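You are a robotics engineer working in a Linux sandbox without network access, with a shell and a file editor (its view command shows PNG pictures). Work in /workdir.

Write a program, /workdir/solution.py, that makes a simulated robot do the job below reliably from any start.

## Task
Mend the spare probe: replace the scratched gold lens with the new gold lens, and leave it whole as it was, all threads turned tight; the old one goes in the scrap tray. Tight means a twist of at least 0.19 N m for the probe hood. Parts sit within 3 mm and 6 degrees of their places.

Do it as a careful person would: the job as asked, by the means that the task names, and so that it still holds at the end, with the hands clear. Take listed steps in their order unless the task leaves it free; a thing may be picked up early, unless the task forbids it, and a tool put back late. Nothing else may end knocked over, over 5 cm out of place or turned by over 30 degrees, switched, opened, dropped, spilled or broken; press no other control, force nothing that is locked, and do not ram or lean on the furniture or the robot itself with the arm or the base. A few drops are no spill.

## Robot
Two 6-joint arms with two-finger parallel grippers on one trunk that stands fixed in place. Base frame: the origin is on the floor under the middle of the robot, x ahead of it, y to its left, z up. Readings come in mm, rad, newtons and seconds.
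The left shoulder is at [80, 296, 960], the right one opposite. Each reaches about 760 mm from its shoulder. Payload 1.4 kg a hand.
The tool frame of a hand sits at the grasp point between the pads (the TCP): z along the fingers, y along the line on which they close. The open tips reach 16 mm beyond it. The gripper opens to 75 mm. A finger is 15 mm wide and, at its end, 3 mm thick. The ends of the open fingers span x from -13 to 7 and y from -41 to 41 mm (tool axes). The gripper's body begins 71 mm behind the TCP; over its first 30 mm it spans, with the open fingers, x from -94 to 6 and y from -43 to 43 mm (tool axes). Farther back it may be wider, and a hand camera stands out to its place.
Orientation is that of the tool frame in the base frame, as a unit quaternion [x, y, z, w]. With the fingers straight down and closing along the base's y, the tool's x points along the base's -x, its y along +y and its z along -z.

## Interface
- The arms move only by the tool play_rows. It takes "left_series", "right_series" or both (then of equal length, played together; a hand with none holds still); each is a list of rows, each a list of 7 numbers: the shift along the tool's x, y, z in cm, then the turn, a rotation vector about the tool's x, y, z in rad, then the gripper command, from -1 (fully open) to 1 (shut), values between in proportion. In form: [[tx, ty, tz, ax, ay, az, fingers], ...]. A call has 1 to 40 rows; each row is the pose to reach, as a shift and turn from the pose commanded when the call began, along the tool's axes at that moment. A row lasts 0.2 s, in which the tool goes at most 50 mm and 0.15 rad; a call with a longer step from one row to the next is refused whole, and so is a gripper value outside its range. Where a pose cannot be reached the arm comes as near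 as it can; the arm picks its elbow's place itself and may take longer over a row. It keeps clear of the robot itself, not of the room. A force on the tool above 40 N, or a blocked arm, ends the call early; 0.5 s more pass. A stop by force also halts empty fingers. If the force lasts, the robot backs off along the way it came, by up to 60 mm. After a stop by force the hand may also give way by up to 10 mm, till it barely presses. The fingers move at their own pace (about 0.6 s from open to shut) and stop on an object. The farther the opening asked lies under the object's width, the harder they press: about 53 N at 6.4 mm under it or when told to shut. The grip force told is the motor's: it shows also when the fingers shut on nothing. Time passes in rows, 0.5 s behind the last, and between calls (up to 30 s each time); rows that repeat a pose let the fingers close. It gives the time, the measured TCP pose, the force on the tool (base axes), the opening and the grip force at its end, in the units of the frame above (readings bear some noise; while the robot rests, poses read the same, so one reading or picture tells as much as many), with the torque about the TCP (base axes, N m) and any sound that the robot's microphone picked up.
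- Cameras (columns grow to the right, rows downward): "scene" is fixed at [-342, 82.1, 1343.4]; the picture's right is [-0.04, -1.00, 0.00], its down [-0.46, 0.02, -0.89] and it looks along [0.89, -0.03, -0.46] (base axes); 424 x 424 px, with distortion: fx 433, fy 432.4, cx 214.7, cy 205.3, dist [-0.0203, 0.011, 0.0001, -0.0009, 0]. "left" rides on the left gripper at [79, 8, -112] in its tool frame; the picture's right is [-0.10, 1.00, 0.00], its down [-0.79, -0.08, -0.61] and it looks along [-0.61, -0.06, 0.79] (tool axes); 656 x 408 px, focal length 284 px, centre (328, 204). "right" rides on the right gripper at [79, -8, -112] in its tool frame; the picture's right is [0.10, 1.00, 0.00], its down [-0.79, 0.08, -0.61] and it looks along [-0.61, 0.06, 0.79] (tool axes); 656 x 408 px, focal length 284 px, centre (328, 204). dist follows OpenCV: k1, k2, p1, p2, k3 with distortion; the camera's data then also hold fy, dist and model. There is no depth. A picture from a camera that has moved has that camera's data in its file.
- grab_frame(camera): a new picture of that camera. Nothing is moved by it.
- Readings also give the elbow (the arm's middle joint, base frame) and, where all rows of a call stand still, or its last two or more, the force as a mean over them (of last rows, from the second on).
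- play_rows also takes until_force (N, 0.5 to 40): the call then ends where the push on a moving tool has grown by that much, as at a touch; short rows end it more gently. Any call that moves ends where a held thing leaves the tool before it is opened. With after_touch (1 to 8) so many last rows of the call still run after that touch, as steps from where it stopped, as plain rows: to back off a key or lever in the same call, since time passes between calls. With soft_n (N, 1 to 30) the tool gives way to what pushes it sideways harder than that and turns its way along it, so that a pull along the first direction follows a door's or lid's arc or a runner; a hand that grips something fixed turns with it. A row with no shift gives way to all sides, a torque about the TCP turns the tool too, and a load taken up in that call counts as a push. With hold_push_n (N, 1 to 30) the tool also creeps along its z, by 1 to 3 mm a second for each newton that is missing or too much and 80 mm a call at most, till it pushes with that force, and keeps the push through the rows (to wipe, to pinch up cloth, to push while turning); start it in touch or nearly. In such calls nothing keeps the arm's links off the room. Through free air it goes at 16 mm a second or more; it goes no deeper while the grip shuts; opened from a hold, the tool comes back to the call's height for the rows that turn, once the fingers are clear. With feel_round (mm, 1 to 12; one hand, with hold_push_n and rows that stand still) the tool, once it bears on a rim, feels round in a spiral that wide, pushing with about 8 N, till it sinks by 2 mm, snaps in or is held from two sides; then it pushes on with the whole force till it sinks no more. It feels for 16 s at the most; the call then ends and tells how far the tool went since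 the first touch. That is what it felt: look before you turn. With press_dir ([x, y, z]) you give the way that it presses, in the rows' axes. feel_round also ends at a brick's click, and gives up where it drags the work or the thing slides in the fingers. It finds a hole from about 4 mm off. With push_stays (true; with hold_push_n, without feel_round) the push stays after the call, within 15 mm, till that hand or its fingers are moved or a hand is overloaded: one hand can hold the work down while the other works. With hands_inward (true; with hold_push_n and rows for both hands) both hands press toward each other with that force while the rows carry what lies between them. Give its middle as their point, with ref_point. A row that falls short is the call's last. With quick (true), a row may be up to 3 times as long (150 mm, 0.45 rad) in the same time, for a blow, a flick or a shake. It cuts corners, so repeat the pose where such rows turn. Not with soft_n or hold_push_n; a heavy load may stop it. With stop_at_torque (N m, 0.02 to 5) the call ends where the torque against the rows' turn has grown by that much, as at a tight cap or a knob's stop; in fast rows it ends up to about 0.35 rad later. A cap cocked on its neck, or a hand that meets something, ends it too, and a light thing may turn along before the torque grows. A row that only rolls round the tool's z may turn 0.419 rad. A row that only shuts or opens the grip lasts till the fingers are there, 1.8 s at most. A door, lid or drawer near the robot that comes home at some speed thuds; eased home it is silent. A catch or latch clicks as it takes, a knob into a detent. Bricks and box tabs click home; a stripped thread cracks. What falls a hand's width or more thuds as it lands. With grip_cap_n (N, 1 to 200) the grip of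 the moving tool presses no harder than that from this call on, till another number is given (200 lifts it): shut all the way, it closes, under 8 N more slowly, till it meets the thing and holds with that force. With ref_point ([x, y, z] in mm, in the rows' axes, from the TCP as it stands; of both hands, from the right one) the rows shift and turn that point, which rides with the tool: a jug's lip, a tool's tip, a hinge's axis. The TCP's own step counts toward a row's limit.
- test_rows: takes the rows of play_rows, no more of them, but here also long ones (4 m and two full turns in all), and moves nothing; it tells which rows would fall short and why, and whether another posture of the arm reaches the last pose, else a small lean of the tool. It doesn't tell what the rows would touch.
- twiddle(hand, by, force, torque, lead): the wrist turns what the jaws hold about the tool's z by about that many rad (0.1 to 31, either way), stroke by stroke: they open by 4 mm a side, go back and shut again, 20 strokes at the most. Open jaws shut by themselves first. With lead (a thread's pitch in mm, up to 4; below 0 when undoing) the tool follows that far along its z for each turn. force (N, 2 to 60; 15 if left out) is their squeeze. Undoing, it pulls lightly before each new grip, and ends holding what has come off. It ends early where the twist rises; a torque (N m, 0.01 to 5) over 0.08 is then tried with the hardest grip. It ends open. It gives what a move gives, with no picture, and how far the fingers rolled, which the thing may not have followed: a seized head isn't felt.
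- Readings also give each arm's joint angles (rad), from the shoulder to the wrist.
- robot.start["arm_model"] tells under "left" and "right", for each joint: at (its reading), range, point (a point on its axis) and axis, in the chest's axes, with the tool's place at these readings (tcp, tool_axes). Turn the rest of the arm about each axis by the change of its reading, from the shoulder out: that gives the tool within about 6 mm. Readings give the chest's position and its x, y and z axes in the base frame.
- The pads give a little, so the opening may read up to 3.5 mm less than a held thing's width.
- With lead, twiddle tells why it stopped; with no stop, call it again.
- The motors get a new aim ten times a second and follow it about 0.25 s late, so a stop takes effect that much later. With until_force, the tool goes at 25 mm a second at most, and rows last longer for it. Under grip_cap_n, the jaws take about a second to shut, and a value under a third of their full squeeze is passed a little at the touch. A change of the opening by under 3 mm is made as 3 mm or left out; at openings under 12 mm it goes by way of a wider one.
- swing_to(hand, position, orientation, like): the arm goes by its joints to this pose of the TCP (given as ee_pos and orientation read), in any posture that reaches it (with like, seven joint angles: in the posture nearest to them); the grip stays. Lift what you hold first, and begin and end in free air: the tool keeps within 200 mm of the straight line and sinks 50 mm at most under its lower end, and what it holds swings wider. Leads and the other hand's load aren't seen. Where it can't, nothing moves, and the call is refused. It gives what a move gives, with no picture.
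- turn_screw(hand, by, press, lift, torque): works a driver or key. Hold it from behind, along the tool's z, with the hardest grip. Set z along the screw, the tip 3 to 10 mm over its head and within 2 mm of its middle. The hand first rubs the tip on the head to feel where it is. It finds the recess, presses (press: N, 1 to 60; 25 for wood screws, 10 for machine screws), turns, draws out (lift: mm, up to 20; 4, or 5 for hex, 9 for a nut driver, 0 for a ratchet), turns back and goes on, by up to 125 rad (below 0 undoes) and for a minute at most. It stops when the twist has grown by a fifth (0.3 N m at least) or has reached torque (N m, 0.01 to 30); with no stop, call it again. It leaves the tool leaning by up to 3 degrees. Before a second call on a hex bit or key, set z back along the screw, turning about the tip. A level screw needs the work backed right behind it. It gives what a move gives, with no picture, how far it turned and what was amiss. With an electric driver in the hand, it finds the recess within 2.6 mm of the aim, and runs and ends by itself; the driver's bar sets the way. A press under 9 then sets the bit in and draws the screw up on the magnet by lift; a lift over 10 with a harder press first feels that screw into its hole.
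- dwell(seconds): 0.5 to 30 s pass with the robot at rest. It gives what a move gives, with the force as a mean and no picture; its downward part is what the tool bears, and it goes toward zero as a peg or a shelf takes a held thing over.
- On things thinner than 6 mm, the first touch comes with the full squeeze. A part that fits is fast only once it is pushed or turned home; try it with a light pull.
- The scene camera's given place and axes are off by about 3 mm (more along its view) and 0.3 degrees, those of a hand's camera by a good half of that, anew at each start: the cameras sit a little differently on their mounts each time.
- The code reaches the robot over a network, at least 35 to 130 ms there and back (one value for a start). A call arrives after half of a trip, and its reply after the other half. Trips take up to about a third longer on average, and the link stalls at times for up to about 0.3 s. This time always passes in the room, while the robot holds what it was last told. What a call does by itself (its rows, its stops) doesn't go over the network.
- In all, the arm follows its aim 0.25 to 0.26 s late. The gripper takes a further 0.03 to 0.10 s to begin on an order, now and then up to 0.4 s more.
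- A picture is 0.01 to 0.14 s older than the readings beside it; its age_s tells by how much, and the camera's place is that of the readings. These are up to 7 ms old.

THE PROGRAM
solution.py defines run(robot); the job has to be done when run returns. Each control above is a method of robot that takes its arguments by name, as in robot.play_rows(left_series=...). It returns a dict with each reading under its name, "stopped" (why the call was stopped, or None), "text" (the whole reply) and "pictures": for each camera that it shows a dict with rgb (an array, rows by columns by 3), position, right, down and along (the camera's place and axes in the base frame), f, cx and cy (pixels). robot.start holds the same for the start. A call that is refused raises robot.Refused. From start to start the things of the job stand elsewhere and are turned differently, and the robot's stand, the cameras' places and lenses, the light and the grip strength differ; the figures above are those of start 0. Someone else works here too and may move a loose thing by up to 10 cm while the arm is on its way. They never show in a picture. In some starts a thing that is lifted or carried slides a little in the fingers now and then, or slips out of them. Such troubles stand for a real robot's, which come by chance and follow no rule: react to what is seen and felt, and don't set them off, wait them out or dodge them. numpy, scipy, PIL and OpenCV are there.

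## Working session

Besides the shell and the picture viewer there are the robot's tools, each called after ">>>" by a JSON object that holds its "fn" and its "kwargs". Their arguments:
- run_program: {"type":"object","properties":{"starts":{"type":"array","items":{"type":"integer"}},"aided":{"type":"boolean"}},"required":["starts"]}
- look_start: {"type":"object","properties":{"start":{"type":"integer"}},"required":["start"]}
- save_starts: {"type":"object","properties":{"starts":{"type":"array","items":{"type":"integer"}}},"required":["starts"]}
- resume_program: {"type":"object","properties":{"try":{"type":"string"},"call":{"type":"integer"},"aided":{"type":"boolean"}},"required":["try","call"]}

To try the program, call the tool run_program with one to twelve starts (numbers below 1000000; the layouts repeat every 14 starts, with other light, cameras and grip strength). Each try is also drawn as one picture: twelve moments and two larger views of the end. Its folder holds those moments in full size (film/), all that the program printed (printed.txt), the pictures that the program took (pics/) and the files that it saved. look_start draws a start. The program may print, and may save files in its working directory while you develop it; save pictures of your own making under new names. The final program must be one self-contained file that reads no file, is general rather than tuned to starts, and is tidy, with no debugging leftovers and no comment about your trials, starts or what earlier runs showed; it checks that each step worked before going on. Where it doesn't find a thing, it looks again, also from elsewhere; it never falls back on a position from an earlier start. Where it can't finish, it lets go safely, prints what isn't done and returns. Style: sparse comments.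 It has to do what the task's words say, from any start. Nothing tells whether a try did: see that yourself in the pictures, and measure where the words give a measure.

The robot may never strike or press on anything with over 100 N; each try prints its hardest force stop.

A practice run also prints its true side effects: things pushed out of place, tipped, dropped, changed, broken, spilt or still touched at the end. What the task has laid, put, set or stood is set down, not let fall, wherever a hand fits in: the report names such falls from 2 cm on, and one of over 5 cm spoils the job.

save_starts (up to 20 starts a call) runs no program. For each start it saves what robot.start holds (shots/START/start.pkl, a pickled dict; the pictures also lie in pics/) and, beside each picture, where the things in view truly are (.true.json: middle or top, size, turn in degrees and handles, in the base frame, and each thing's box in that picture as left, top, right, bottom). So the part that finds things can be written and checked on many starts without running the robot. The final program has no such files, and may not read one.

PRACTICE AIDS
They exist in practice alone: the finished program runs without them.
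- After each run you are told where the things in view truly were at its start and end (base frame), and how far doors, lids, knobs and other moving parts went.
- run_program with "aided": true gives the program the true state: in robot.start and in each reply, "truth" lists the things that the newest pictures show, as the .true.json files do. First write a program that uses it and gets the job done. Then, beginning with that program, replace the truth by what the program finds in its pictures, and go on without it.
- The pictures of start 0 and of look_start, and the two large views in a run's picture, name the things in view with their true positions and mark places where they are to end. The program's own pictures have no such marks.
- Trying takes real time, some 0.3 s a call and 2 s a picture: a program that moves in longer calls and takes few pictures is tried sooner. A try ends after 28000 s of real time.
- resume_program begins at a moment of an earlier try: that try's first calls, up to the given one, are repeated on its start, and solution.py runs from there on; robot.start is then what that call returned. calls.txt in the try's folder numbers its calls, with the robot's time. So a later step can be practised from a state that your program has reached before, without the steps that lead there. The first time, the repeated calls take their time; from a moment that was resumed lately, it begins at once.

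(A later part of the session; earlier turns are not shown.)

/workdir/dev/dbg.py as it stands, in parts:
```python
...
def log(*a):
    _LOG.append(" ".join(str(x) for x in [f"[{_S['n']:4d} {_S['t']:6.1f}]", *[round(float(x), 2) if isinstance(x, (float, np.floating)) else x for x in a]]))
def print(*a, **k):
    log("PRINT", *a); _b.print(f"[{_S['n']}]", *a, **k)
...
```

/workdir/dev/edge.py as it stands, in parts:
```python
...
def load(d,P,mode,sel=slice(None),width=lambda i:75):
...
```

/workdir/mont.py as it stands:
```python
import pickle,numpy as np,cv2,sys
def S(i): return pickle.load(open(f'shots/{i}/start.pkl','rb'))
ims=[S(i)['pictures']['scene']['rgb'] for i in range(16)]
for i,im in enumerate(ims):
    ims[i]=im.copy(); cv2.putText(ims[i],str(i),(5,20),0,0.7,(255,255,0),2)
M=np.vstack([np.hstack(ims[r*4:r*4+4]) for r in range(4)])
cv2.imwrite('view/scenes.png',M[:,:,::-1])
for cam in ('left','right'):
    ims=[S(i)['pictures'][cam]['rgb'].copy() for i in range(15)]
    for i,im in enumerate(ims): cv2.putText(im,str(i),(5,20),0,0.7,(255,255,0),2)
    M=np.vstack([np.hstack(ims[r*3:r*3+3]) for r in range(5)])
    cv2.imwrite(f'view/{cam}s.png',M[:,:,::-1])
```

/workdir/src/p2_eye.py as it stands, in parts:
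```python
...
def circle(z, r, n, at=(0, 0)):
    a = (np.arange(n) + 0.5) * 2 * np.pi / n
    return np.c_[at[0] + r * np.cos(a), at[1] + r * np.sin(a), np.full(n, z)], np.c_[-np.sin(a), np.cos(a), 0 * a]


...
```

```bash
cd /workdir; cat > dev/lg.sh <<'E'
#!/bin/bash
# lg.sh RUN a b : log lines between calls a and b
awk -v a=$2 -v b=$3 '/^\[/{n=substr($1,2); if(n=="")n=$2; n=n+0} n>=a&&n<=b' /workdir/runs/$1/log.txt | sed 's/off \[[^]]*\]//; s/probe \[[^]]*\]//; s/  */ /g' | cut -c1-${4:-170}
E
chmod +x dev/lg.sh; dev/lg.sh 016_start10 140 440 | grep -v "tray 0.0"
```

```text
[ 141 310.4] look 14 ['0.92', '0.93'] held [-66.8 109.5 95.9] lean [ 0.4 -0.2] hold [-12.7 -0.1 -18.4] 19.8 
 T probe hood: [411.0, 233.0, 805.0] z[772.0, 837.0] tilt 0 yaw 153.0
[ 141 310.4] tray 0.25 (array([548.2, 62.1]), 73)
[ 141 310.4] refit new lens 0.96 [361.2 72.7 761. ] [364. 67.2 757.3]
[ 149 323.6] >> release
[ 153 328.3] look 15 [] 
 T probe hood: [413.0, 232.0, 772.0] z[740.0, 805.0] tilt 0 yaw 153.0
[ 153 328.3] refit hood 0.87 [396.6 232. 803.8] [397.6 231.7 804.1]
[ 156 333.8] look 16 ['0.82'] 
[ 156 333.8] stack {'gold': [np.float64(0.5555555555555556), np.float64(0.0), np.float64(0.0)], 'blue': [np.float64(0.0), np.float64(1.0), np.float64(0.0)], 'red': [np.fl
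[ 156 333.8] spot red ring [420. -20. 761.]
[ 156 333.8] >> take red ring [420. -20. 761.]
[ 156 333.8] pitch red ring 12.0 16.0
[ 160 338.2] look 17 ['0.86'] 
[ 164 343.4] look 18 ['0.90'] 
[ 167 346.7] look 19 ['0.81'] 
[ 178 363.1] look 20 ['0.86', '0.83', '0.78'] held [ -1.2 0.1 140.4] lean [-0.1 0.3] hold [-3.1 -0.1 6.3] 15.5 
 T red stop ring: [477.0, 124.0, 870.0] z[859.0, 880.0] tilt 0 yaw -45.0
[ 178 363.1] >> set_down [420. -20. 761.]
[ 182 370.8] look 21 ['0.78', '0.77'] held [ -42.5 -141.4 58. ] lean [0.1 0.2] hold [-3. -0. 6.] 15.3 
 T red stop ring: [436.0, -18.0, 787.0] z[776.0, 797.0] tilt 1 yaw -62.0
[ 182 370.8] tray 0.88 (array([557.5, 58.9]), 66)
[ 193 388.7] >> release
[ 197 392.5] look 22 [] 
 T red stop ring: [440.0, -18.0, 750.0] z[740.0, 761.0] tilt 0 yaw -62.0
[ 197 392.5] refit red ring 0.85 [422.3 -20.7 763.2] [422.9 -21. 763.8]
[ 197 392.5] spot blue ring [336. 148. 761.]
[ 197 392.5] >> take blue ring [336. 148. 761.]
[ 197 392.5] pitch blue ring 12.0 16.0
[ 201 400.0] look 23 ['0.84'] 
[ 205 405.1] look 24 ['0.83'] 
[ 209 410.1] look 25 ['0.82'] 
[ 223 431.4] look 26 ['0.77', '0.76', '0.82'] held [ -1.3 0.6 121. ] lean [-0.2 -0.4] hold [ 0.7 0.1 13.7] 15.9 
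 T blue lens: [477.0, 125.0, 850.0] z[839.0, 861.0] tilt 1 yaw -41.0
[ 223 431.4] >> set_down [336. 148. 761.]
[ 225 437.4] STOP play_rows stopped in row 13 (left hand): the held thing left the tool; the commanded pose is now the measured one | t: 437.4 left_ee_pos: [348.7, 143.5,
[ 226 439.5] PRINT blue ring: it slipped out of the fingers
[ 226 439.5] >> let_go
[ 226 439.5] >> locate blue ring
[ 228 441.5] look 27 ['0.88'] 
 T blue lens: [351.0, 137.0, 750.0] z[740.0, 761.0] tilt 0 yaw -34.0
[ 228 441.5] check_probe blue ring 0 0.47 [-0.3 0.1 -2.8] [1.5 2.6]
[ 228 441.5] check_probe blue ring 6.0 0.49 [-6.1 1.9 -5.3] [1.4 2.3]
[ 228 441.5] refit new lens 0.95 [365.4 69.1 761. ] [367.6 67.7 758. ]
[ 228 441.5] refit red ring 0.86 [421.3 -18.2 761. ] [423.8 -21.3 757.7]
[ 228 441.5] refit blue ring 0.85 [335.1 137.7 761. ] [335.5 136.4 758.9]
[ 228 441.5] >> take scratched lens [557.5 58.9 764. ]
[ 228 441.5] pitch scratched lens 6.25 24.0
[ 231 446.2] look 28 ['0.79'] 
[ 235 451.4] look 29 ['0.83'] 
[ 239 456.3] look 30 ['0.82'] 
[ 251 474.2] look 31 ['0.74', '0.73', '0.82'] held [ 0.7 0.3 114.1] lean [-0.3 0.1] hold [-3. -0.1 7.7] 23.4 
 T scratched gold lens: [478.0, 124.0, 844.0] z[833.0, 854.0] tilt 0 yaw -44.0
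[ 251 474.2] >> set_down [557.5 58.9 764. ]
[ 255 480.7] look 32 ['0.79', '0.79'] held [ 95.5 -62.2 75.8] lean [-0.1 0.1] hold [-2.6 0. 7.2] 23.4 
 T scratched gold lens: [572.0, 62.0, 805.0] z[795.0, 816.0] tilt 0 yaw -17.0
[ 255 480.7] tray 0.75 (array([556.1, 57.8]), 66)
[ 268 501.9] >> release
[ 272 506.1] look 33 [] 
 T scratched gold lens: [573.0, 61.0, 754.0] z[744.0, 765.0] tilt 0 yaw -16.0
[ 272 506.1] refit scratched lens 0.75 [557.6 57.6 766.2] [557.5 58.4 768.7]
[ 272 506.1] >> take new lens [461.3 122.3 829.7]
[ 272 506.1] pitch new lens 12.0 16.0
[ 277 514.9] look 34 [] 
[ 277 514.9] refit new lens 0.89 [364.1 66.2 758.9] [365. 66.7 758.8]
[ 280 518.4] look 35 [] 
[ 280 518.4] refit new lens 0.89 [365. 66.7 758.8] [366.1 68. 759. ]
[ 285 524.9] look 36 [] 
[ 285 524.9] refit new lens 0.92 [366.1 68. 759. ] [366. 68.4 759.3]
[ 293 536.8] look 37 ['0.81', '0.78'] held [-91.5 -56.9 46. ] lean [-1.1 0.8] hold [-2.1 -0. 6.2] 15.3 
 T gold lens: [387.0, 67.0, 775.0] z[764.0, 785.0] tilt 1 yaw -92.0
[ 293 536.8] >> insert
[ 298 545.4] look 38 ['0.86', '0.88', '0.88'] held [ -2.6 2. 115.6] lean [ 0.4 -0.1] hold [-1.5 0. 5.3] 15.4 
 T gold lens: [475.0, 126.0, 845.0] z[835.0, 856.0] tilt 1 yaw -78.0
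[ 298 545.4] line_up [-2.6 2. 17.9] [ 0.1 0.4 -0.2]
[ 312 566.4] look 39 ['0.85', '0.85', '0.86'] held [ 0.2 -0.8 97.1] lean [0.6 0.2] hold [-1.7 -0.1 5.7] 15.5 
 T gold lens: [478.0, 123.0, 827.0] z[816.0, 838.0] tilt 1 yaw -78.0
[ 312 566.4] line_up [ 0.3 -0.8 -0.6] [-0.2 0.6 -0.1]
[ 316 571.3] look 40 ['0.81', '0.82', '0.84'] held [-0.1 -0.1 97.7] lean [0.6 0. ] hold [-1.5 -0.1 5.4] 15.6 
 T gold lens: [477.0, 124.0, 827.0] z[816.0, 838.0] tilt 1 yaw -78.0
[ 316 571.3] line_up [-0.1 -0.1 -0. ] [-0. 0.6 -0. ]
[ 324 584.3] seat 0 [ 0.4 0.4 -0.5]
[ 324 584.3] >> release
[ 328 588.3] look 41 ['0.85'] 
 T gold lens: [478.0, 124.0, 819.0] z[809.0, 830.0] tilt 0 yaw -78.0
[ 328 588.3] check_probe new lens 0 0.91 [-0.2 0.2 0.5] [-0.3 -0.8]
[ 328 588.3] >> take blue ring [461.2 122.2 844.7]
[ 328 588.3] pitch blue ring 12.0 16.0
[ 333 596.3] look 42 [] 
[ 333 596.3] refit blue ring 0.88 [335.5 136.4 758.9] [332.9 134.8 758. ]
[ 336 599.8] look 43 [] 
[ 336 599.8] refit blue ring 0.86 [332.9 134.8 758. ] [333.2 134.5 758.2]
[ 340 604.7] look 44 [] 
[ 340 604.7] refit blue ring 0.87 [333.2 134.5 758.2] [334.1 134.7 758.1]
[ 349 618.7] look 45 ['0.67', '0.75'] held [-120.3 9. 35.7] lean [-0.8 0.3] hold [-1.7 -0.1 19. ] 15.9 
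 T blue lens: [357.0, 134.0, 767.0] z[756.0, 778.0] tilt 3 yaw -46.0
[ 349 618.7] >> insert
[ 353 626.7] look 46 ['0.73', '0.79', '0.89'] held [ -1.7 0.2 130.7] lean [ 0.6 -0.4] hold [-1.7 -0.4 20.8] 16.3 
 T blue lens: [473.0, 125.0, 863.0] z[851.0, 876.0] tilt 7 yaw -39.0
[ 353 626.7] line_up [-1.5 0.1 18.1] [ 0.4 0.6 -0.3]
[ 366 646.1] look 47 ['0.67', '0.80', '0.82'] held [ -1.1 0.4 113.5] lean [ 6.1 -3.1] hold [-1.2 -0.1 18.5] 22.5 
 T blue lens: [475.0, 125.0, 844.0] z[832.0, 857.0] tilt 7 yaw -39.0
[ 366 646.1] line_up [ 0.7 -0.6 1.7] [3.2 6.1 0.3]
[ 375 659.1] look 48 ['0.87', '0.87', '0.81'] held [ -0.1 -0.2 112.4] lean [ 0.3 -0.4] hold [-1.5 -0.1 18.5] 22.3 
 T blue lens: [476.0, 124.0, 844.0] z[833.0, 855.0] tilt 1 yaw -39.0 
 T gold lens: [477.0, 124.0, 819.0] z[809.0, 830.0] tilt 0 yaw -79.0
[ 375 659.1] line_up [ 0. -0.4 -0.3] [0.4 0.3 0.1]
[ 386 676.8] seat 0 [ 0.6 -0.7 -1.4]
[ 386 676.8] >> release
[ 390 680.8] look 49 ['0.83'] 
 T blue lens: [477.0, 124.0, 834.0] z[824.0, 845.0] tilt 0 yaw -38.0
[ 390 680.8] check_probe blue ring 0 0.89 [ 0.5 -0.2 -0.7] [-0.4 -1.1]
[ 390 680.8] >> take red ring [461.3 122.1 859.7]
[ 390 680.8] pitch red ring 12.0 16.0
[ 394 687.8] look 50 [] 
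[ 394 687.8] refit red ring 0.91 [422.9 -21. 763.8] [422.8 -19.7 759.6]
[ 400 696.2] look 51 [] 
[ 400 696.2] refit red ring 0.94 [422.8 -19.7 759.6] [422.8 -19.9 759.8]
[ 405 702.7] look 52 [] 
[ 405 702.7] refit red ring 0.92 [422.8 -19.9 759.8] [422.3 -20.7 760. ]
[ 410 709.8] look 53 ['0.79', '0.80'] held [ -39.3 -143.1 41.8] lean [-0. 0.] hold [-2.4 -0.1 6.1] 15.5 
 T red stop ring: [440.0, -17.0, 769.0] z[758.0, 780.0] tilt 1 yaw -62.0
[ 410 709.8] >> insert
[ 414 717.7] look 54 ['0.88', '0.87', '0.83'] held [ -3.8 2.3 143.3] lean [ 1. -0.7] hold [-2.2 -0.1 5.7] 15.5 
 T red stop ring: [473.0, 126.0, 873.0] z[862.0, 884.0] tilt 2 yaw -45.0
[ 414 717.7] line_up [-3.7 2.2 15.7] [ 0.7 1. -0.4]
[ 424 732.3] look 55 ['0.79', '0.80', '0.80'] held [ -0.2 -0.8 127.8] lean [0.6 0.1] hold [-2.1 -0. 5.4] 15.5 
 T red stop ring: [477.0, 123.0, 858.0] z[847.0, 869.0] tilt 1 yaw -45.0
[ 424 732.3] line_up [-0.2 -0.8 0.2] [-0.1 0.6 -0. ]
[ 429 738.8] look 56 ['0.82', '0.82', '0.81'] held [ 0.4 0.2 127.8] lean [ 0.4 -0.3] hold [-2.1 -0.1 5.4] 15.5 
 T red stop ring: [477.0, 124.0, 858.0] z[847.0, 869.0] tilt 1 yaw -44.0
[ 429 738.8] line_up [0.5 0.2 0.1] [0.3 0.4 0.1]
[ 439 755.0] seat 0 [ 0.3 0.2 -1.1]
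[ 439 755.0] >> release
```

```bash
cd /workdir; cat > dev/holds.sh <<'E'
#!/bin/bash
for r in "$@"; do echo -n "$r: "; grep -o "hold \[[^]]*\] [0-9.]*\|>> take [a-z]*\|PRINT.*" /workdir/runs/$r/log.txt | sed 's/hold \[ *\([^ ]*\) *[^ ]* *\([^ ]*\) *\] \(.*\)/ \2/; s/>> take/ |/; s/PRINT/ !!/' | tr -d '\n'; echo; done
E
chmod +x dev/holds.sh; dev/holds.sh 016_start9 016_start10; python3 - <<'E'
import pickle,numpy as np
np.set_printoptions(precision=1,suppress=True,linewidth=220)
P=pickle.load(open('/workdir/runs/016_start10/plays.pkl','rb'))
for p in P:
    if 210<=p['n']<=226 or 341<=p['n']<=353: print(p['n'],p['who'][:2],p['tool'],p['width'],p['F'])
E
python3 dev/mont.py runs/016_start10/v0223.jpg runs/016_start10/v0340.jpg runs/016_start10/v0349.jpg runs/016_start10/v0353.jpg --crop 480 200 830 480 -c 4 -s 1.3 -g 1
```

```text
016_start9:  | hood -20.2 -19.7 | red 6.9 7.4 | blue 7.3 7.4 | scratched 6.6 7. | new 6.4 5.6 5.7 5.4 5.7 | blue 4.8 5.2 4.8 4.9 | red 7.1 6.6 6.4 | hood -19.7 -19.6 -19.6 -19.5 -19.7 -19.7 -19.7
016_start10:  | hood -18.7 -18.4 | red 6.3 6. | blue 13.7 !! blue ring: it slipped out of the fingers | scratched 7.7 7.2 | new 6.2 5.3 5.7 5.4 | blue 19. 20.8 18.5 18.5 | red 6.1 5.7 5.4 5.4 | hood -20.6 -20.6 -20.6 -20.6 -20.6 -20.6 -20.6 -20.6
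210 ['creep', 'settle'] [458.2 122.7 851.6] 56.2 [2.4, -0.3, -0.4]
211 ['creep', 'settle'] [458.  123.8 849.1] 56.2 [-2.1, 0.4, 0.0]
212 ['creep', 'settle'] [457.8 124.1 851.3] 56.2 [1.9, -0.7, -0.5]
213 ['creep', 'settle'] [457.4 123.  849.1] 56.2 [-2.9, 0.9, 0.5]
214 ['creep', 'settle'] [457.9 124.  851.4] 56.2 [3.0, -0.6, -1.0]
215 ['creep', 'settle'] [457.2 123.7 849.5] 56.2 [-2.4, 1.3, 0.3]
216 ['relax', 'clamp'] [457.8 123.9 850.3] 56.2 [0.4, -1.6, 0.1]
217 ['jaws', 'clamp'] [457.7 123.7 850.4] 29.1 [1.0, -0.6, 0.2]
218 ['creep', 'glide'] [457.6 123.4 851.8] 29.1 [2.0, -0.9, -1.9]
219 ['creep', 'glide'] [457.4 124.1 851.9] 29.1 [0.5, -1.3, -2.2]
220 ['creep', 'glide'] [457.9 123.3 855.3] 29.1 [2.6, -1.1, -1.5]
221 ['creep', 'glide'] [458.4 124.1 859.1] 28.3 [2.2, -2.4, -0.7]
222 ['follow', 'move'] [457.1 123.2 874. ] 28.3 [0.0, 0.7, -2.3]
224 ['follow', 'move'] [457.7 124.5 891.3] 28.3 [0.2, -0.4, -2.1]
226 ['follow', 'travel'] [332.7 152.  859.4] 0.0 [-0.6, 0.2, 0.1]
341 ['creep', 'settle'] [332.2 136.1 764. ] 56.2 [-1.4, 1.0, 1.3]
342 ['creep', 'settle'] [331.4 136.  764.9] 56.2 [-0.5, 0.7, 0.4]
343 ['creep', 'settle'] [331.1 136.6 764. ] 56.2 [-1.3, 1.3, 2.1]
344 ['creep', 'settle'] [330.2 137.1 764.9] 56.2 [-0.2, 0.0, -0.2]
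345 ['creep', 'settle'] [330.2 137.  764.1] 56.2 [-0.7, 1.9, 1.0]
346 ['relax', 'clamp'] [330.7 136.9 764.7] 56.2 [-0.7, 0.8, 0.1]
347 ['jaws', 'clamp'] [330.9 136.7 765. ] 29.2 [0.6, -0.3, -1.0]
348 ['follow', 'move'] [334.8 134.8 793.4] 28.1 [0.5, -0.7, -2.3]
350 ['follow', 'move'] [338.1 133.7 872.1] 28.1 [-0.1, 0.9, -1.6]
351 ['follow', 'travel'] [457.3 125.3 900.6] 28.1 [-4.5, 1.2, -0.5]
352 ['follow', 'move'] [452.6 125.2 888.6] 28.1 [0.2, 0.7, 1.1]
```

View /workdir/view/m.png

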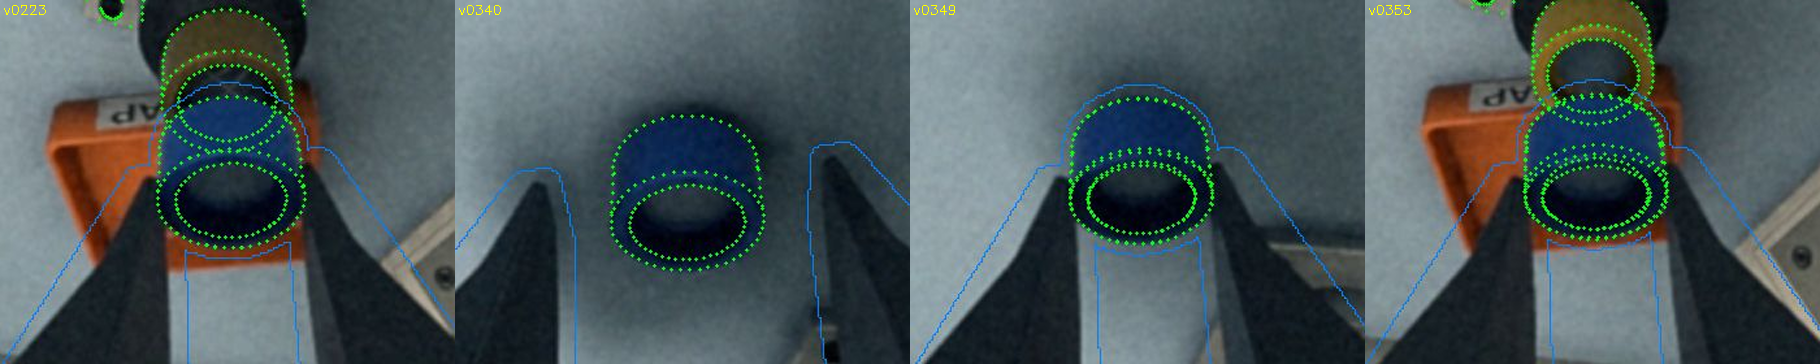

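```bash
cd /workdir; ls runs/016_start10/pics | sed -n '1,6p'; cat > dev/t_tips.py <<'E'
import sys,glob,json,cv2,numpy as np,pickle
from scipy.spatial.transform import Rotation as R
out=[]
for s in (10,9,5,0):
    st=pickle.load(open(f'shots/{s}/start.pkl','rb'))
    p=st['pictures']['left']; im=p['rgb']
    T=np.eye(4); T[:3,:3]=R.from_quat(st['left_orientation']).as_matrix(); T[:3,3]=st['left_ee_pos']
    C=np.eye(4); C[:3,:3]=np.c_[p['right'],p['down'],p['along']]; C[:3,3]=p['position']
    M=np.linalg.inv(C)@T; w=st['left_gripper_width']/2
    big=cv2.resize(np.clip((im[...,::-1]/255.)**0.6*255,0,255).astype(np.uint8),None,fx=6,fy=6,interpolation=cv2.INTER_CUBIC)
    row=[]
    for sd in (-1,1):
        for x,y,z,c in [(5,0,16,(0,0,255)),(-10,0,16,(0,255,0)),(5,3,16,(255,0,0)),(-10,3,16,(0,255,255)),(5,0,0,(255,0,255))]:
            Y=M[:3,:3]@[x,sd*(w+y),z]+M[:3,3]; u=np.array([p['cx'],p['cy']])+p['f']*Y[:2]/Y[2]
            cv2.circle(big,tuple(int(v) for v in u*6+2.5),3,c,-1)
        x0,y0=(u*6).astype(int)
        row.append(big[y0-130:y0+170,x0-130:x0+130])
    out.append(np.hstack(row))
cv2.imwrite('view/m.png',np.vstack([np.hstack(out[:2]),np.hstack(out[2:])]))
E
python3 dev/t_tips.py
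```

```text
000_left.json
000_left.png
000_right.json
000_right.png
000_scene.json
000_scene.png
```

View /workdir/view/m.png

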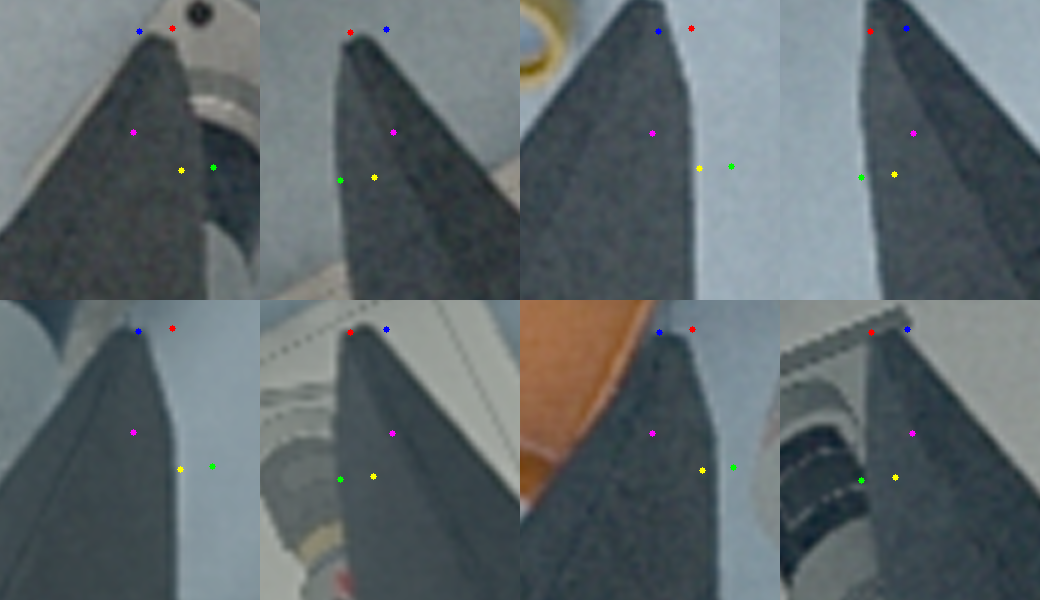

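>>> {"fn": "run_program", "kwargs": {"starts": [98,99,100,101,102,103,104,105,106,109,110,111], "aided": true}}

```text
start 98: the program ran to its end; ended at 1099 s after 638 calls; force stops 0; side effects: none; picture: runs/017_start98/film.png
truly, at the start (base frame, mm): gold lens middle [500.0, -53.0, 750.0], turned 78.0 degrees; red stop ring middle [442.0, 159.0, 849.0], turned -45.0 degrees; probe hood middle [442.0, 159.0, 837.0], turned -45.0 degrees; scrap tray top [450.0, 34.0, 743.0], turned -38.0 degrees; leaflet middle [553.0, 325.0, 873.0], turned -47.0 degrees; optical flat case middle [202.0, 385.0, 749.0], turned -47.0 degrees; scrap tray middle [450.0, 34.0, 752.0], turned -38.0 degrees
truly, at the end (base frame, mm): red stop ring middle [442.0, 160.0, 849.0], turned -46.0 degrees; probe hood middle [442.0, 159.0, 837.0], turned 137.0 degrees; scratched gold lens middle [453.0, 34.0, 754.0], turned -61.0 degrees; scrap tray top [450.0, 34.0, 743.0], turned -38.0 degrees; leaflet middle [553.0, 325.0, 873.0], turned -47.0 degrees; optical flat case middle [202.0, 385.0, 749.0], turned -47.0 degrees; scrap tray middle [450.0, 34.0, 752.0], turned -38.0 degrees; brown mailer right lid wing middle [151.0, 592.0, 741.0], turned to 0.0 degrees (shut 90.0, open 0.0)
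truly, parts that move: brown mailer right lid wing turns from 90 (shut) to 0 (open) degrees: 0 at the start, 0 to 0 on the way, 0 at the end

start 99: the program ran to its end; ended at 1259 s after 722 calls; force stops 0; side effects: none; picture: runs/017_start99/film.png
truly, at the start (base frame, mm): gold lens middle [518.0, -39.0, 750.0], turned 105.0 degrees; red stop ring middle [513.0, 159.0, 849.0], turned -45.0 degrees; probe hood middle [513.0, 159.0, 837.0], turned -45.0 degrees; scrap tray top [654.0, 88.0, 743.0], turned -45.0 degrees; brown mailer right back ear middle [170.0, 525.0, 741.0], turned to 0.0 degrees (shut 90.0, open 0.0); brown mailer right lid wing middle [221.0, 592.0, 741.0], turned to 0.0 degrees (shut 90.0, open 0.0); brown mailer right wall top middle [141.0, 439.0, 741.0], turned to 0.0 degrees (shut 90.0, open 0.0); brown mailer right inner wall middle [164.0, 416.0, 741.0], turned to 0.0 degrees (shut 90.0, open 0.0); brown mailer right outer wall middle [118.0, 461.0, 741.0], turned to -0.0 degrees (shut 90.0, open 0.0); optical flat case middle [272.0, 385.0, 749.0], turned -47.0 degrees; brown mailer back wall middle [94.0, 603.0, 741.0], turned to -0.0 degrees (shut 90.0, open 0.0); brown mailer lid middle [152.0, 661.0, 741.0], turned to -0.0 degrees (shut 90.0, open 0.0); sphere case middle [202.0, 315.0, 752.0], turned -47.0 degrees; brown mailer middle [35.0, 544.0, 741.0], turned -45.0 degrees; brown mailer tuck flap middle [207.0, 716.0, 741.0], turned to -0.0 degrees (shut 90.0, open 0.0); brown mailer front wall middle [-23.0, 486.0, 741.0], turned to 0.0 degrees (shut 90.0, open 0.0)
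truly, at the end (base frame, mm): red stop ring middle [513.0, 159.0, 849.0], turned -44.0 degrees; probe hood middle [513.0, 159.0, 837.0], turned 129.0 degrees; scratched gold lens middle [648.0, 92.0, 754.0], turned -77.0 degrees; scrap tray top [654.0, 88.0, 743.0], turned -45.0 degrees; optical flat case middle [272.0, 385.0, 749.0], turned -47.0 degrees; sphere case middle [202.0, 315.0, 752.0], turned -47.0 degrees; brown mailer right inner wall middle [164.0, 416.0, 741.0], turned to 0.0 degrees (shut 90.0, open 0.0); brown mailer right outer wall middle [118.0, 461.0, 741.0], turned to -0.0 degrees (shut 90.0, open 0.0); leaflet middle [710.0, 318.0, 873.0], turned -35.0 degrees; brown mailer right back ear middle [170.0, 525.0, 741.0], turned to 0.0 degrees (shut 90.0, open 0.0); scrap tray middle [654.0, 88.0, 752.0], turned -45.0 degrees
truly, parts that move: brown mailer right back ear turns from 90 (shut) to 0 (open) degrees: 0 at the start, 0 to 0 on the way, 0 at the end; brown mailer right lid wing turns from 90 (shut) to 0 (open) degrees: 0 at the start, 0 to 0 on the way, 0 at the end; brown mailer right wall top turns from 90 (shut) to 0 (open) degrees: 0 at the start, 0 to 0 on the way, 0 at the end; brown mailer right inner wall turns from 90 (shut) to 0 (open) degrees: 0 at the start, 0 to 0 on the way, 0 at the end; brown mailer right outer wall turns from 90 (shut) to 0 (open) degrees: -0 at the start, -0 to -0 on the way, -0 at the end; brown mailer back wall turns from 90 (shut) to 0 (open) degrees: -0 at the start, -0 to -0 on the way, -0 at the end; brown mailer lid turns from 90 (shut) to 0 (open) degrees: -0 at the start, -0 to -0 on the way, -0 at the end; brown mailer tuck flap turns from 90 (shut) to 0 (open) degrees: -0 at the start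, -0 to -0 on the way, -0 at the end
[242] scratched lens: the hand cannot get at the scratched lens

start 100: the program ran to its end; ended at 1224 s after 710 calls; force stops 0; side effects: none; picture: runs/017_start100/film.png
truly, at the start (base frame, mm): gold lens middle [598.0, 104.0, 750.0], turned -25.0 degrees; red stop ring middle [513.0, 230.0, 849.0], turned -45.0 degrees; probe hood middle [513.0, 230.0, 837.0], turned -45.0 degrees; scrap tray top [458.0, 127.0, 743.0], turned 12.0 degrees; optical flat case middle [272.0, 456.0, 749.0], turned -47.0 degrees; scrap tray middle [458.0, 127.0, 752.0], turned 12.0 degrees; brown mailer right inner wall middle [164.0, 487.0, 741.0], turned to 0.0 degrees (shut 90.0, open 0.0); brown mailer right wall top middle [141.0, 509.0, 741.0], turned to 0.0 degrees (shut 90.0, open 0.0); leaflet middle [629.0, 441.0, 873.0], turned -45.0 degrees; brown mailer right outer wall middle [118.0, 532.0, 741.0], turned to -0.0 degrees (shut 90.0, open 0.0); brown mailer right front ear middle [54.0, 481.0, 741.0], turned to -0.0 degrees (shut 90.0, open 0.0)
truly, at the end (base frame, mm): red stop ring middle [513.0, 230.0, 849.0], turned -45.0 degrees; probe hood middle [513.0, 230.0, 837.0], turned 125.0 degrees; scratched gold lens middle [459.0, 126.0, 754.0], turned -106.0 degrees; scrap tray top [458.0, 127.0, 743.0], turned 12.0 degrees; scrap tray middle [458.0, 127.0, 752.0], turned 12.0 degrees; sphere case middle [202.0, 385.0, 752.0], turned -47.0 degrees; optical flat case middle [272.0, 456.0, 749.0], turned -47.0 degrees; leaflet middle [629.0, 441.0, 873.0], turned -45.0 degrees; brown mailer right inner wall middle [164.0, 487.0, 741.0], turned to 0.0 degrees (shut 90.0, open 0.0); brown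 mailer right wall top middle [141.0, 509.0, 741.0], turned to 0.0 degrees (shut 90.0, open 0.0); brown mailer right outer wall middle [118.0, 532.0, 741.0], turned to -0.0 degrees (shut 90.0, open 0.0)
truly, parts that move: brown mailer right inner wall turns from 90 (shut) to 0 (open) degrees: 0 at the start, 0 to 0 on the way, 0 at the end; brown mailer right wall top turns from 90 (shut) to 0 (open) degrees: 0 at the start, 0 to 0 on the way, 0 at the end; brown mailer right outer wall turns from 90 (shut) to 0 (open) degrees: -0 at the start, -0 to -0 on the way, -0 at the end; brown mailer right front ear turns from 90 (shut) to 0 (open) degrees: -0 at the start, -0 to -0 on the way, -0 at the end

start 101: the program ran to its end; ended at 903 s after 506 calls; force stops 0; side effects: none; picture: runs/017_start101/film.png
truly, at the start (base frame, mm): gold lens middle [543.0, -96.0, 750.0], turned 157.0 degrees; red stop ring middle [442.0, 159.0, 849.0], turned -45.0 degrees; probe hood middle [442.0, 159.0, 837.0], turned -45.0 degrees; scrap tray top [482.0, 16.0, 743.0], turned 92.0 degrees; leaflet middle [528.0, 306.0, 873.0], turned -47.0 degrees; scrap tray middle [482.0, 16.0, 752.0], turned 92.0 degrees
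truly, at the end (base frame, mm): gold lens middle [599.0, -44.0, 750.0], turned 156.0 degrees; blue lens middle [364.0, 264.0, 750.0], turned -32.0 degrees; red stop ring middle [380.0, 216.0, 755.0], turned 12.0 degrees; probe hood middle [338.0, 88.0, 772.0], turned 124.0 degrees; scratched gold lens middle [486.0, 17.0, 754.0], turned 9.0 degrees; scrap tray top [482.0, 15.0, 743.0], turned 92.0 degrees; leaflet middle [528.0, 306.0, 873.0], turned -47.0 degrees; scrap tray middle [482.0, 15.0, 752.0], turned 92.0 degrees
[111] hood: it slipped out of the fingers
[218] red ring: it slipped out of the fingers
[279] blue ring: the fingers missed the blue ring
[311] blue ring: it slipped out of the fingers
[375] scratched lens: the fingers missed the scratched lens
[419] new lens: the new lens is not where it was
[440] new lens: the new lens was not found
[461] new lens: the new lens was not found
[482] new lens: the new lens was not found
[503] new lens: the new lens was not found
[503] Stopped: gave up on the new lens. Not done: fit the new lens; put the other rings back; screw the hood on tight.

start 102: the program ran to its end; ended at 1054 s after 606 calls; force stops 0; side effects: none; picture: runs/017_start102/film.png
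truly, at the start (base frame, mm): gold lens middle [531.0, 37.0, 750.0], turned 145.0 degrees; red stop ring middle [477.0, 194.0, 849.0], turned -45.0 degrees; probe hood middle [477.0, 194.0, 837.0], turned -45.0 degrees; scrap tray top [619.0, 124.0, 743.0], turned -45.0 degrees; optical flat case middle [237.0, 421.0, 749.0], turned -47.0 degrees; brown mailer right outer wall middle [83.0, 497.0, 741.0], turned to -0.0 degrees (shut 90.0, open 0.0); brown mailer right front ear middle [19.0, 445.0, 741.0], turned to -0.0 degrees (shut 90.0, open 0.0); leaflet middle [631.0, 454.0, 873.0], turned -45.0 degrees
truly, at the end (base frame, mm): red stop ring middle [478.0, 195.0, 849.0], turned -45.0 degrees; probe hood middle [477.0, 194.0, 837.0], turned 4.0 degrees; scratched gold lens middle [622.0, 125.0, 754.0], turned -17.0 degrees; scrap tray top [619.0, 124.0, 743.0], turned -45.0 degrees; optical flat case middle [237.0, 421.0, 749.0], turned -47.0 degrees; leaflet middle [631.0, 454.0, 873.0], turned -45.0 degrees; brown mailer right inner wall middle [128.0, 451.0, 741.0], turned to 0.0 degrees (shut 90.0, open 0.0); brown mailer right wall top middle [106.0, 474.0, 741.0], turned to 0.0 degrees (shut 90.0, open 0.0); scrap tray middle [619.0, 124.0, 752.0], turned -45.0 degrees; brown mailer right outer wall middle [83.0, 497.0, 741.0], turned to -0.0 degrees (shut 90.0, open 0.0); brown mailer right back ear middle [135.0, 561.0, 741.0], turned to 0.0 degrees (shut 90.0, open 0.0)
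truly, parts that move: brown mailer right outer wall turns from 90 (shut) to 0 (open) degrees: -0 at the start, -0 to -0 on the way, -0 at the end; brown mailer right front ear turns from 90 (shut) to 0 (open) degrees: -0 at the start, -0 to -0 on the way, -0 at the end; brown mailer right inner wall turns from 90 (shut) to 0 (open) degrees: 0 at the start, 0 to 0 on the way, 0 at the end; brown mailer right wall top turns from 90 (shut) to 0 (open) degrees: 0 at the start, 0 to 0 on the way, 0 at the end; brown mailer right back ear turns from 90 (shut) to 0 (open) degrees: 0 at the start, 0 to 0 on the way, 0 at the end
[133] hood: it slipped out of the fingers

start 103: the program ran to its end; ended at 1179 s after 658 calls; force stops 0; side effects: none; picture: runs/017_start103/film.png
truly, at the start (base frame, mm): gold lens middle [413.0, -30.0, 750.0], turned 18.0 degrees; red stop ring middle [477.0, 124.0, 849.0], turned -45.0 degrees; probe hood middle [477.0, 124.0, 837.0], turned -45.0 degrees; scrap tray top [571.0, 61.0, 743.0], turned -84.0 degrees; optical flat case middle [237.0, 350.0, 749.0], turned -47.0 degrees; scrap tray middle [571.0, 61.0, 752.0], turned -84.0 degrees; leaflet middle [671.0, 282.0, 873.0], turned -58.0 degrees
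truly, at the end (base frame, mm): red stop ring middle [477.0, 124.0, 849.0], turned -37.0 degrees; probe hood middle [477.0, 124.0, 837.0], turned 142.0 degrees; scratched gold lens middle [576.0, 61.0, 754.0], turned -15.0 degrees; scrap tray top [571.0, 61.0, 743.0], turned -84.0 degrees; optical flat case middle [237.0, 350.0, 749.0], turned -47.0 degrees; scrap tray middle [571.0, 61.0, 752.0], turned -84.0 degrees; leaflet middle [671.0, 282.0, 873.0], turned -58.0 degrees; brown mailer right lid wing middle [186.0, 556.0, 741.0], turned to 0.0 degrees (shut 90.0, open 0.0)
truly, parts that move: brown mailer right lid wing turns from 90 (shut) to 0 (open) degrees: 0 at the start, 0 to 0 on the way, 0 at the end

start 104: the program ran to its end; ended at 1115 s after 653 calls; force stops 0; side effects: none; picture: runs/017_start104/film.png
truly, at the start (base frame, mm): gold lens middle [563.0, 77.0, 750.0], turned -58.0 degrees; probe hood middle [513.0, 159.0, 837.0], turned -45.0 degrees; scrap tray top [514.0, -56.0, 743.0], turned -112.0 degrees; scrap tray middle [514.0, -56.0, 752.0], turned -112.0 degrees; optical flat case middle [272.0, 385.0, 749.0], turned -47.0 degrees; leaflet middle [620.0, 306.0, 873.0], turned -47.0 degrees
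truly, at the end (base frame, mm): red stop ring middle [512.0, 159.0, 849.0], turned -45.0 degrees; probe hood middle [513.0, 159.0, 837.0], turned 118.0 degrees; scratched gold lens middle [516.0, -59.0, 754.0], turned -52.0 degrees; scrap tray top [514.0, -56.0, 743.0], turned -112.0 degrees; scrap tray middle [514.0, -56.0, 752.0], turned -112.0 degrees; optical flat case middle [272.0, 385.0, 749.0], turned -47.0 degrees; leaflet middle [620.0, 306.0, 873.0], turned -47.0 degrees; brown mailer right back ear middle [170.0, 525.0, 741.0], turned to 0.0 degrees (shut 90.0, open 0.0); brown mailer right lid wing middle [221.0, 592.0, 741.0], turned to 0.0 degrees (shut 90.0, open 0.0)
truly, parts that move: brown mailer right back ear turns from 90 (shut) to 0 (open) degrees: 0 at the start, 0 to 0 on the way, 0 at the end; brown mailer right lid wing turns from 90 (shut) to 0 (open) degrees: 0 at the start, 0 to 0 on the way, 0 at the end

start 105: the program ran to its end; ended at 1094 s after 636 calls; force stops 0; side effects: none; picture: runs/017_start105/film.png
truly, at the start (base frame, mm): gold lens middle [576.0, 11.0, 750.0], turned -172.0 degrees; red stop ring middle [442.0, 159.0, 849.0], turned -45.0 degrees; probe hood middle [442.0, 159.0, 837.0], turned -45.0 degrees; scrap tray top [509.0, 81.0, 743.0], turned 147.0 degrees; scrap tray middle [509.0, 81.0, 752.0], turned 147.0 degrees; leaflet middle [601.0, 392.0, 873.0], turned -46.0 degrees
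truly, at the end (base frame, mm): red stop ring middle [441.0, 159.0, 849.0], turned -45.0 degrees; probe hood middle [442.0, 159.0, 837.0], turned 131.0 degrees; scratched gold lens middle [510.0, 84.0, 754.0], turned 29.0 degrees; scrap tray top [509.0, 81.0, 743.0], turned 147.0 degrees; leaflet middle [601.0, 392.0, 873.0], turned -46.0 degrees; optical flat case middle [202.0, 385.0, 749.0], turned -47.0 degrees; scrap tray middle [509.0, 81.0, 752.0], turned 147.0 degrees; brown mailer right back ear middle [99.0, 525.0, 741.0], turned to 0.0 degrees (shut 90.0, open 0.0); brown mailer right outer wall middle [48.0, 461.0, 741.0], turned to -0.0 degrees (shut 90.0, open 0.0); brown mailer right lid wing middle [151.0, 592.0, 741.0], turned to 0.0 degrees (shut 90.0, open 0.0)
truly, parts that move: brown mailer right back ear turns from 90 (shut) to 0 (open) degrees: 0 at the start, 0 to 0 on the way, 0 at the end; brown mailer right outer wall turns from 90 (shut) to 0 (open) degrees: -0 at the start, -0 to -0 on the way, -0 at the end; brown mailer right lid wing turns from 90 (shut) to 0 (open) degrees: 0 at the start, 0 to 0 on the way, 0 at the end

start 106: the program ran to its end; ended at 1074 s after 596 calls; force stops 0; side effects: none; picture: runs/017_start106/film.png
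truly, at the start (base frame, mm): gold lens middle [498.0, 64.0, 750.0], turned -98.0 degrees; red stop ring middle [407.0, 124.0, 849.0], turned -45.0 degrees; probe hood middle [407.0, 124.0, 837.0], turned -45.0 degrees; scrap tray top [384.0, -74.0, 743.0], turned -79.0 degrees; scrap tray middle [384.0, -74.0, 752.0], turned -79.0 degrees; leaflet middle [571.0, 369.0, 873.0], turned -47.0 degrees
truly, at the end (base frame, mm): red stop ring middle [407.0, 125.0, 849.0], turned -44.0 degrees; probe hood middle [407.0, 124.0, 837.0], turned 137.0 degrees; scratched gold lens middle [386.0, -74.0, 754.0], turned -7.0 degrees; scrap tray top [384.0, -74.0, 743.0], turned -79.0 degrees; scrap tray middle [384.0, -74.0, 752.0], turned -79.0 degrees; leaflet middle [571.0, 369.0, 873.0], turned -47.0 degrees; optical flat case middle [166.0, 350.0, 749.0], turned -47.0 degrees; brown mailer right lid wing middle [115.0, 556.0, 741.0], turned to 0.0 degrees (shut 90.0, open 0.0)
truly, parts that move: brown mailer right lid wing turns from 90 (shut) to 0 (open) degrees: 0 at the start, 0 to 0 on the way, 0 at the end

start 109: the program ran to its end; ended at 326 s after 155 calls; force stops 0; side effects: pr front on the floor; picture: runs/017_start109/film.png
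truly, at the start (base frame, mm): gold lens middle [497.0, 185.0, 750.0], turned -5.0 degrees; red stop ring middle [407.0, 124.0, 849.0], turned -45.0 degrees; probe hood middle [407.0, 124.0, 837.0], turned -45.0 degrees; scrap tray top [513.0, 72.0, 743.0], turned 128.0 degrees; leaflet middle [548.0, 364.0, 873.0], turned -37.0 degrees; scrap tray middle [513.0, 72.0, 752.0], turned 128.0 degrees; brown mailer right inner wall middle [58.0, 381.0, 741.0], turned to 0.0 degrees (shut 90.0, open 0.0)
truly, at the end (base frame, mm): gold lens middle [497.0, 185.0, 750.0], turned -5.0 degrees; blue lens middle [747.0, 164.0, 15.0], turned -124.0 degrees; red stop ring middle [379.0, 66.0, 750.0], turned -21.0 degrees; probe hood middle [329.0, 26.0, 772.0], turned 118.0 degrees; scratched gold lens middle [407.0, 124.0, 819.0], turned -45.0 degrees; scrap tray top [513.0, 72.0, 743.0], turned 128.0 degrees; leaflet middle [548.0, 364.0, 873.0], turned -37.0 degrees; scrap tray middle [513.0, 72.0, 752.0], turned 128.0 degrees; brown mailer right inner wall middle [58.0, 381.0, 741.0], turned to 0.0 degrees (shut 90.0, open 0.0)
truly, parts that move: brown mailer right inner wall turns from 90 (shut) to 0 (open) degrees: 0 at the start, 0 to 0 on the way, 0 at the end; brown mailer right back ear turns from 90 (shut) to 0 (open) degrees: 0 at the start, 0 to 0 on the way, 0 at the end; brown mailer right lid wing turns from 90 (shut) to 0 (open) degrees: 0 at the start, 0 to 0 on the way, 0 at the end
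[151] Stopped: the rings on the probe cannot be told apart. Not done: put the scratched lens in the tray; fit the new lens; put the other rings back; screw the hood on tight.

start 110: the program ran to its end; ended at 1148 s after 647 calls; force stops 0; side effects: none; picture: runs/017_start110/film.png
truly, at the start (base frame, mm): gold lens middle [471.0, 49.0, 750.0], turned -157.0 degrees; red stop ring middle [407.0, 124.0, 849.0], turned -45.0 degrees; probe hood middle [407.0, 124.0, 837.0], turned -45.0 degrees; scrap tray top [316.0, 54.0, 743.0], turned 8.0 degrees; optical flat case middle [166.0, 350.0, 749.0], turned -47.0 degrees; scrap tray middle [316.0, 54.0, 752.0], turned 8.0 degrees; leaflet middle [620.0, 294.0, 873.0], turned -52.0 degrees
truly, at the end (base frame, mm): red stop ring middle [406.0, 124.0, 849.0], turned -44.0 degrees; probe hood middle [407.0, 124.0, 837.0], turned 137.0 degrees; scratched gold lens middle [318.0, 52.0, 754.0], turned -107.0 degrees; scrap tray top [316.0, 54.0, 743.0], turned 8.0 degrees; leaflet middle [620.0, 294.0, 873.0], turned -52.0 degrees; optical flat case middle [166.0, 350.0, 749.0], turned -47.0 degrees; scrap tray middle [316.0, 54.0, 752.0], turned 8.0 degrees

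start 111: the program ran to its end; ended at 24 s after 14 calls; force stops 0; side effects: none; picture: runs/017_start111/film.png
truly, at the start (base frame, mm): gold lens middle [468.0, 166.0, 750.0], turned -168.0 degrees; probe hood middle [513.0, 88.0, 837.0], turned -45.0 degrees; scrap tray top [634.0, -21.0, 743.0], turned -91.0 degrees; optical flat case middle [272.0, 315.0, 749.0], turned -47.0 degrees; sphere case middle [202.0, 244.0, 752.0], turned -47.0 degrees; leaflet middle [612.0, 332.0, 873.0], turned -57.0 degrees; brown mailer right back ear middle [170.0, 455.0, 741.0], turned to 0.0 degrees (shut 90.0, open 0.0); brown mailer right lid wing middle [221.0, 521.0, 741.0], turned to 0.0 degrees (shut 90.0, open 0.0)
truly, at the end (base frame, mm): gold lens middle [468.0, 166.0, 750.0], turned -168.0 degrees; red stop ring middle [513.0, 88.0, 849.0], turned -45.0 degrees; probe hood middle [513.0, 88.0, 837.0], turned -45.0 degrees; scrap tray top [634.0, -21.0, 743.0], turned -91.0 degrees; leaflet middle [612.0, 332.0, 873.0], turned -57.0 degrees; brown mailer right back ear middle [170.0, 455.0, 741.0], turned to 0.0 degrees (shut 90.0, open 0.0); brown mailer right lid wing middle [221.0, 521.0, 741.0], turned to 0.0 degrees (shut 90.0, open 0.0); brown mailer back wall middle [94.0, 533.0, 741.0], turned to -0.0 degrees (shut 90.0, open 0.0); brown mailer lid middle [152.0, 590.0, 741.0], turned to -0.0 degrees (shut 90.0, open 0.0)
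truly, parts that move: brown mailer right back ear turns from 90 (shut) to 0 (open) degrees: 0 at the start, 0 to 0 on the way, 0 at the end; brown mailer right lid wing turns from 90 (shut) to 0 (open) degrees: 0 at the start, 0 to 0 on the way, 0 at the end; brown mailer back wall turns from 90 (shut) to 0 (open) degrees: -0 at the start, -0 to -0 on the way, -0 at the end; brown mailer lid turns from 90 (shut) to 0 (open) degrees: -0 at the start, -0 to -0 on the way, -0 at the end
[11] Stopped: a place is out of the arm's reach. Not done: take off the hood; put the scratched lens in the tray; fit the new lens; put the other rings back; screw the hood on tight.
```

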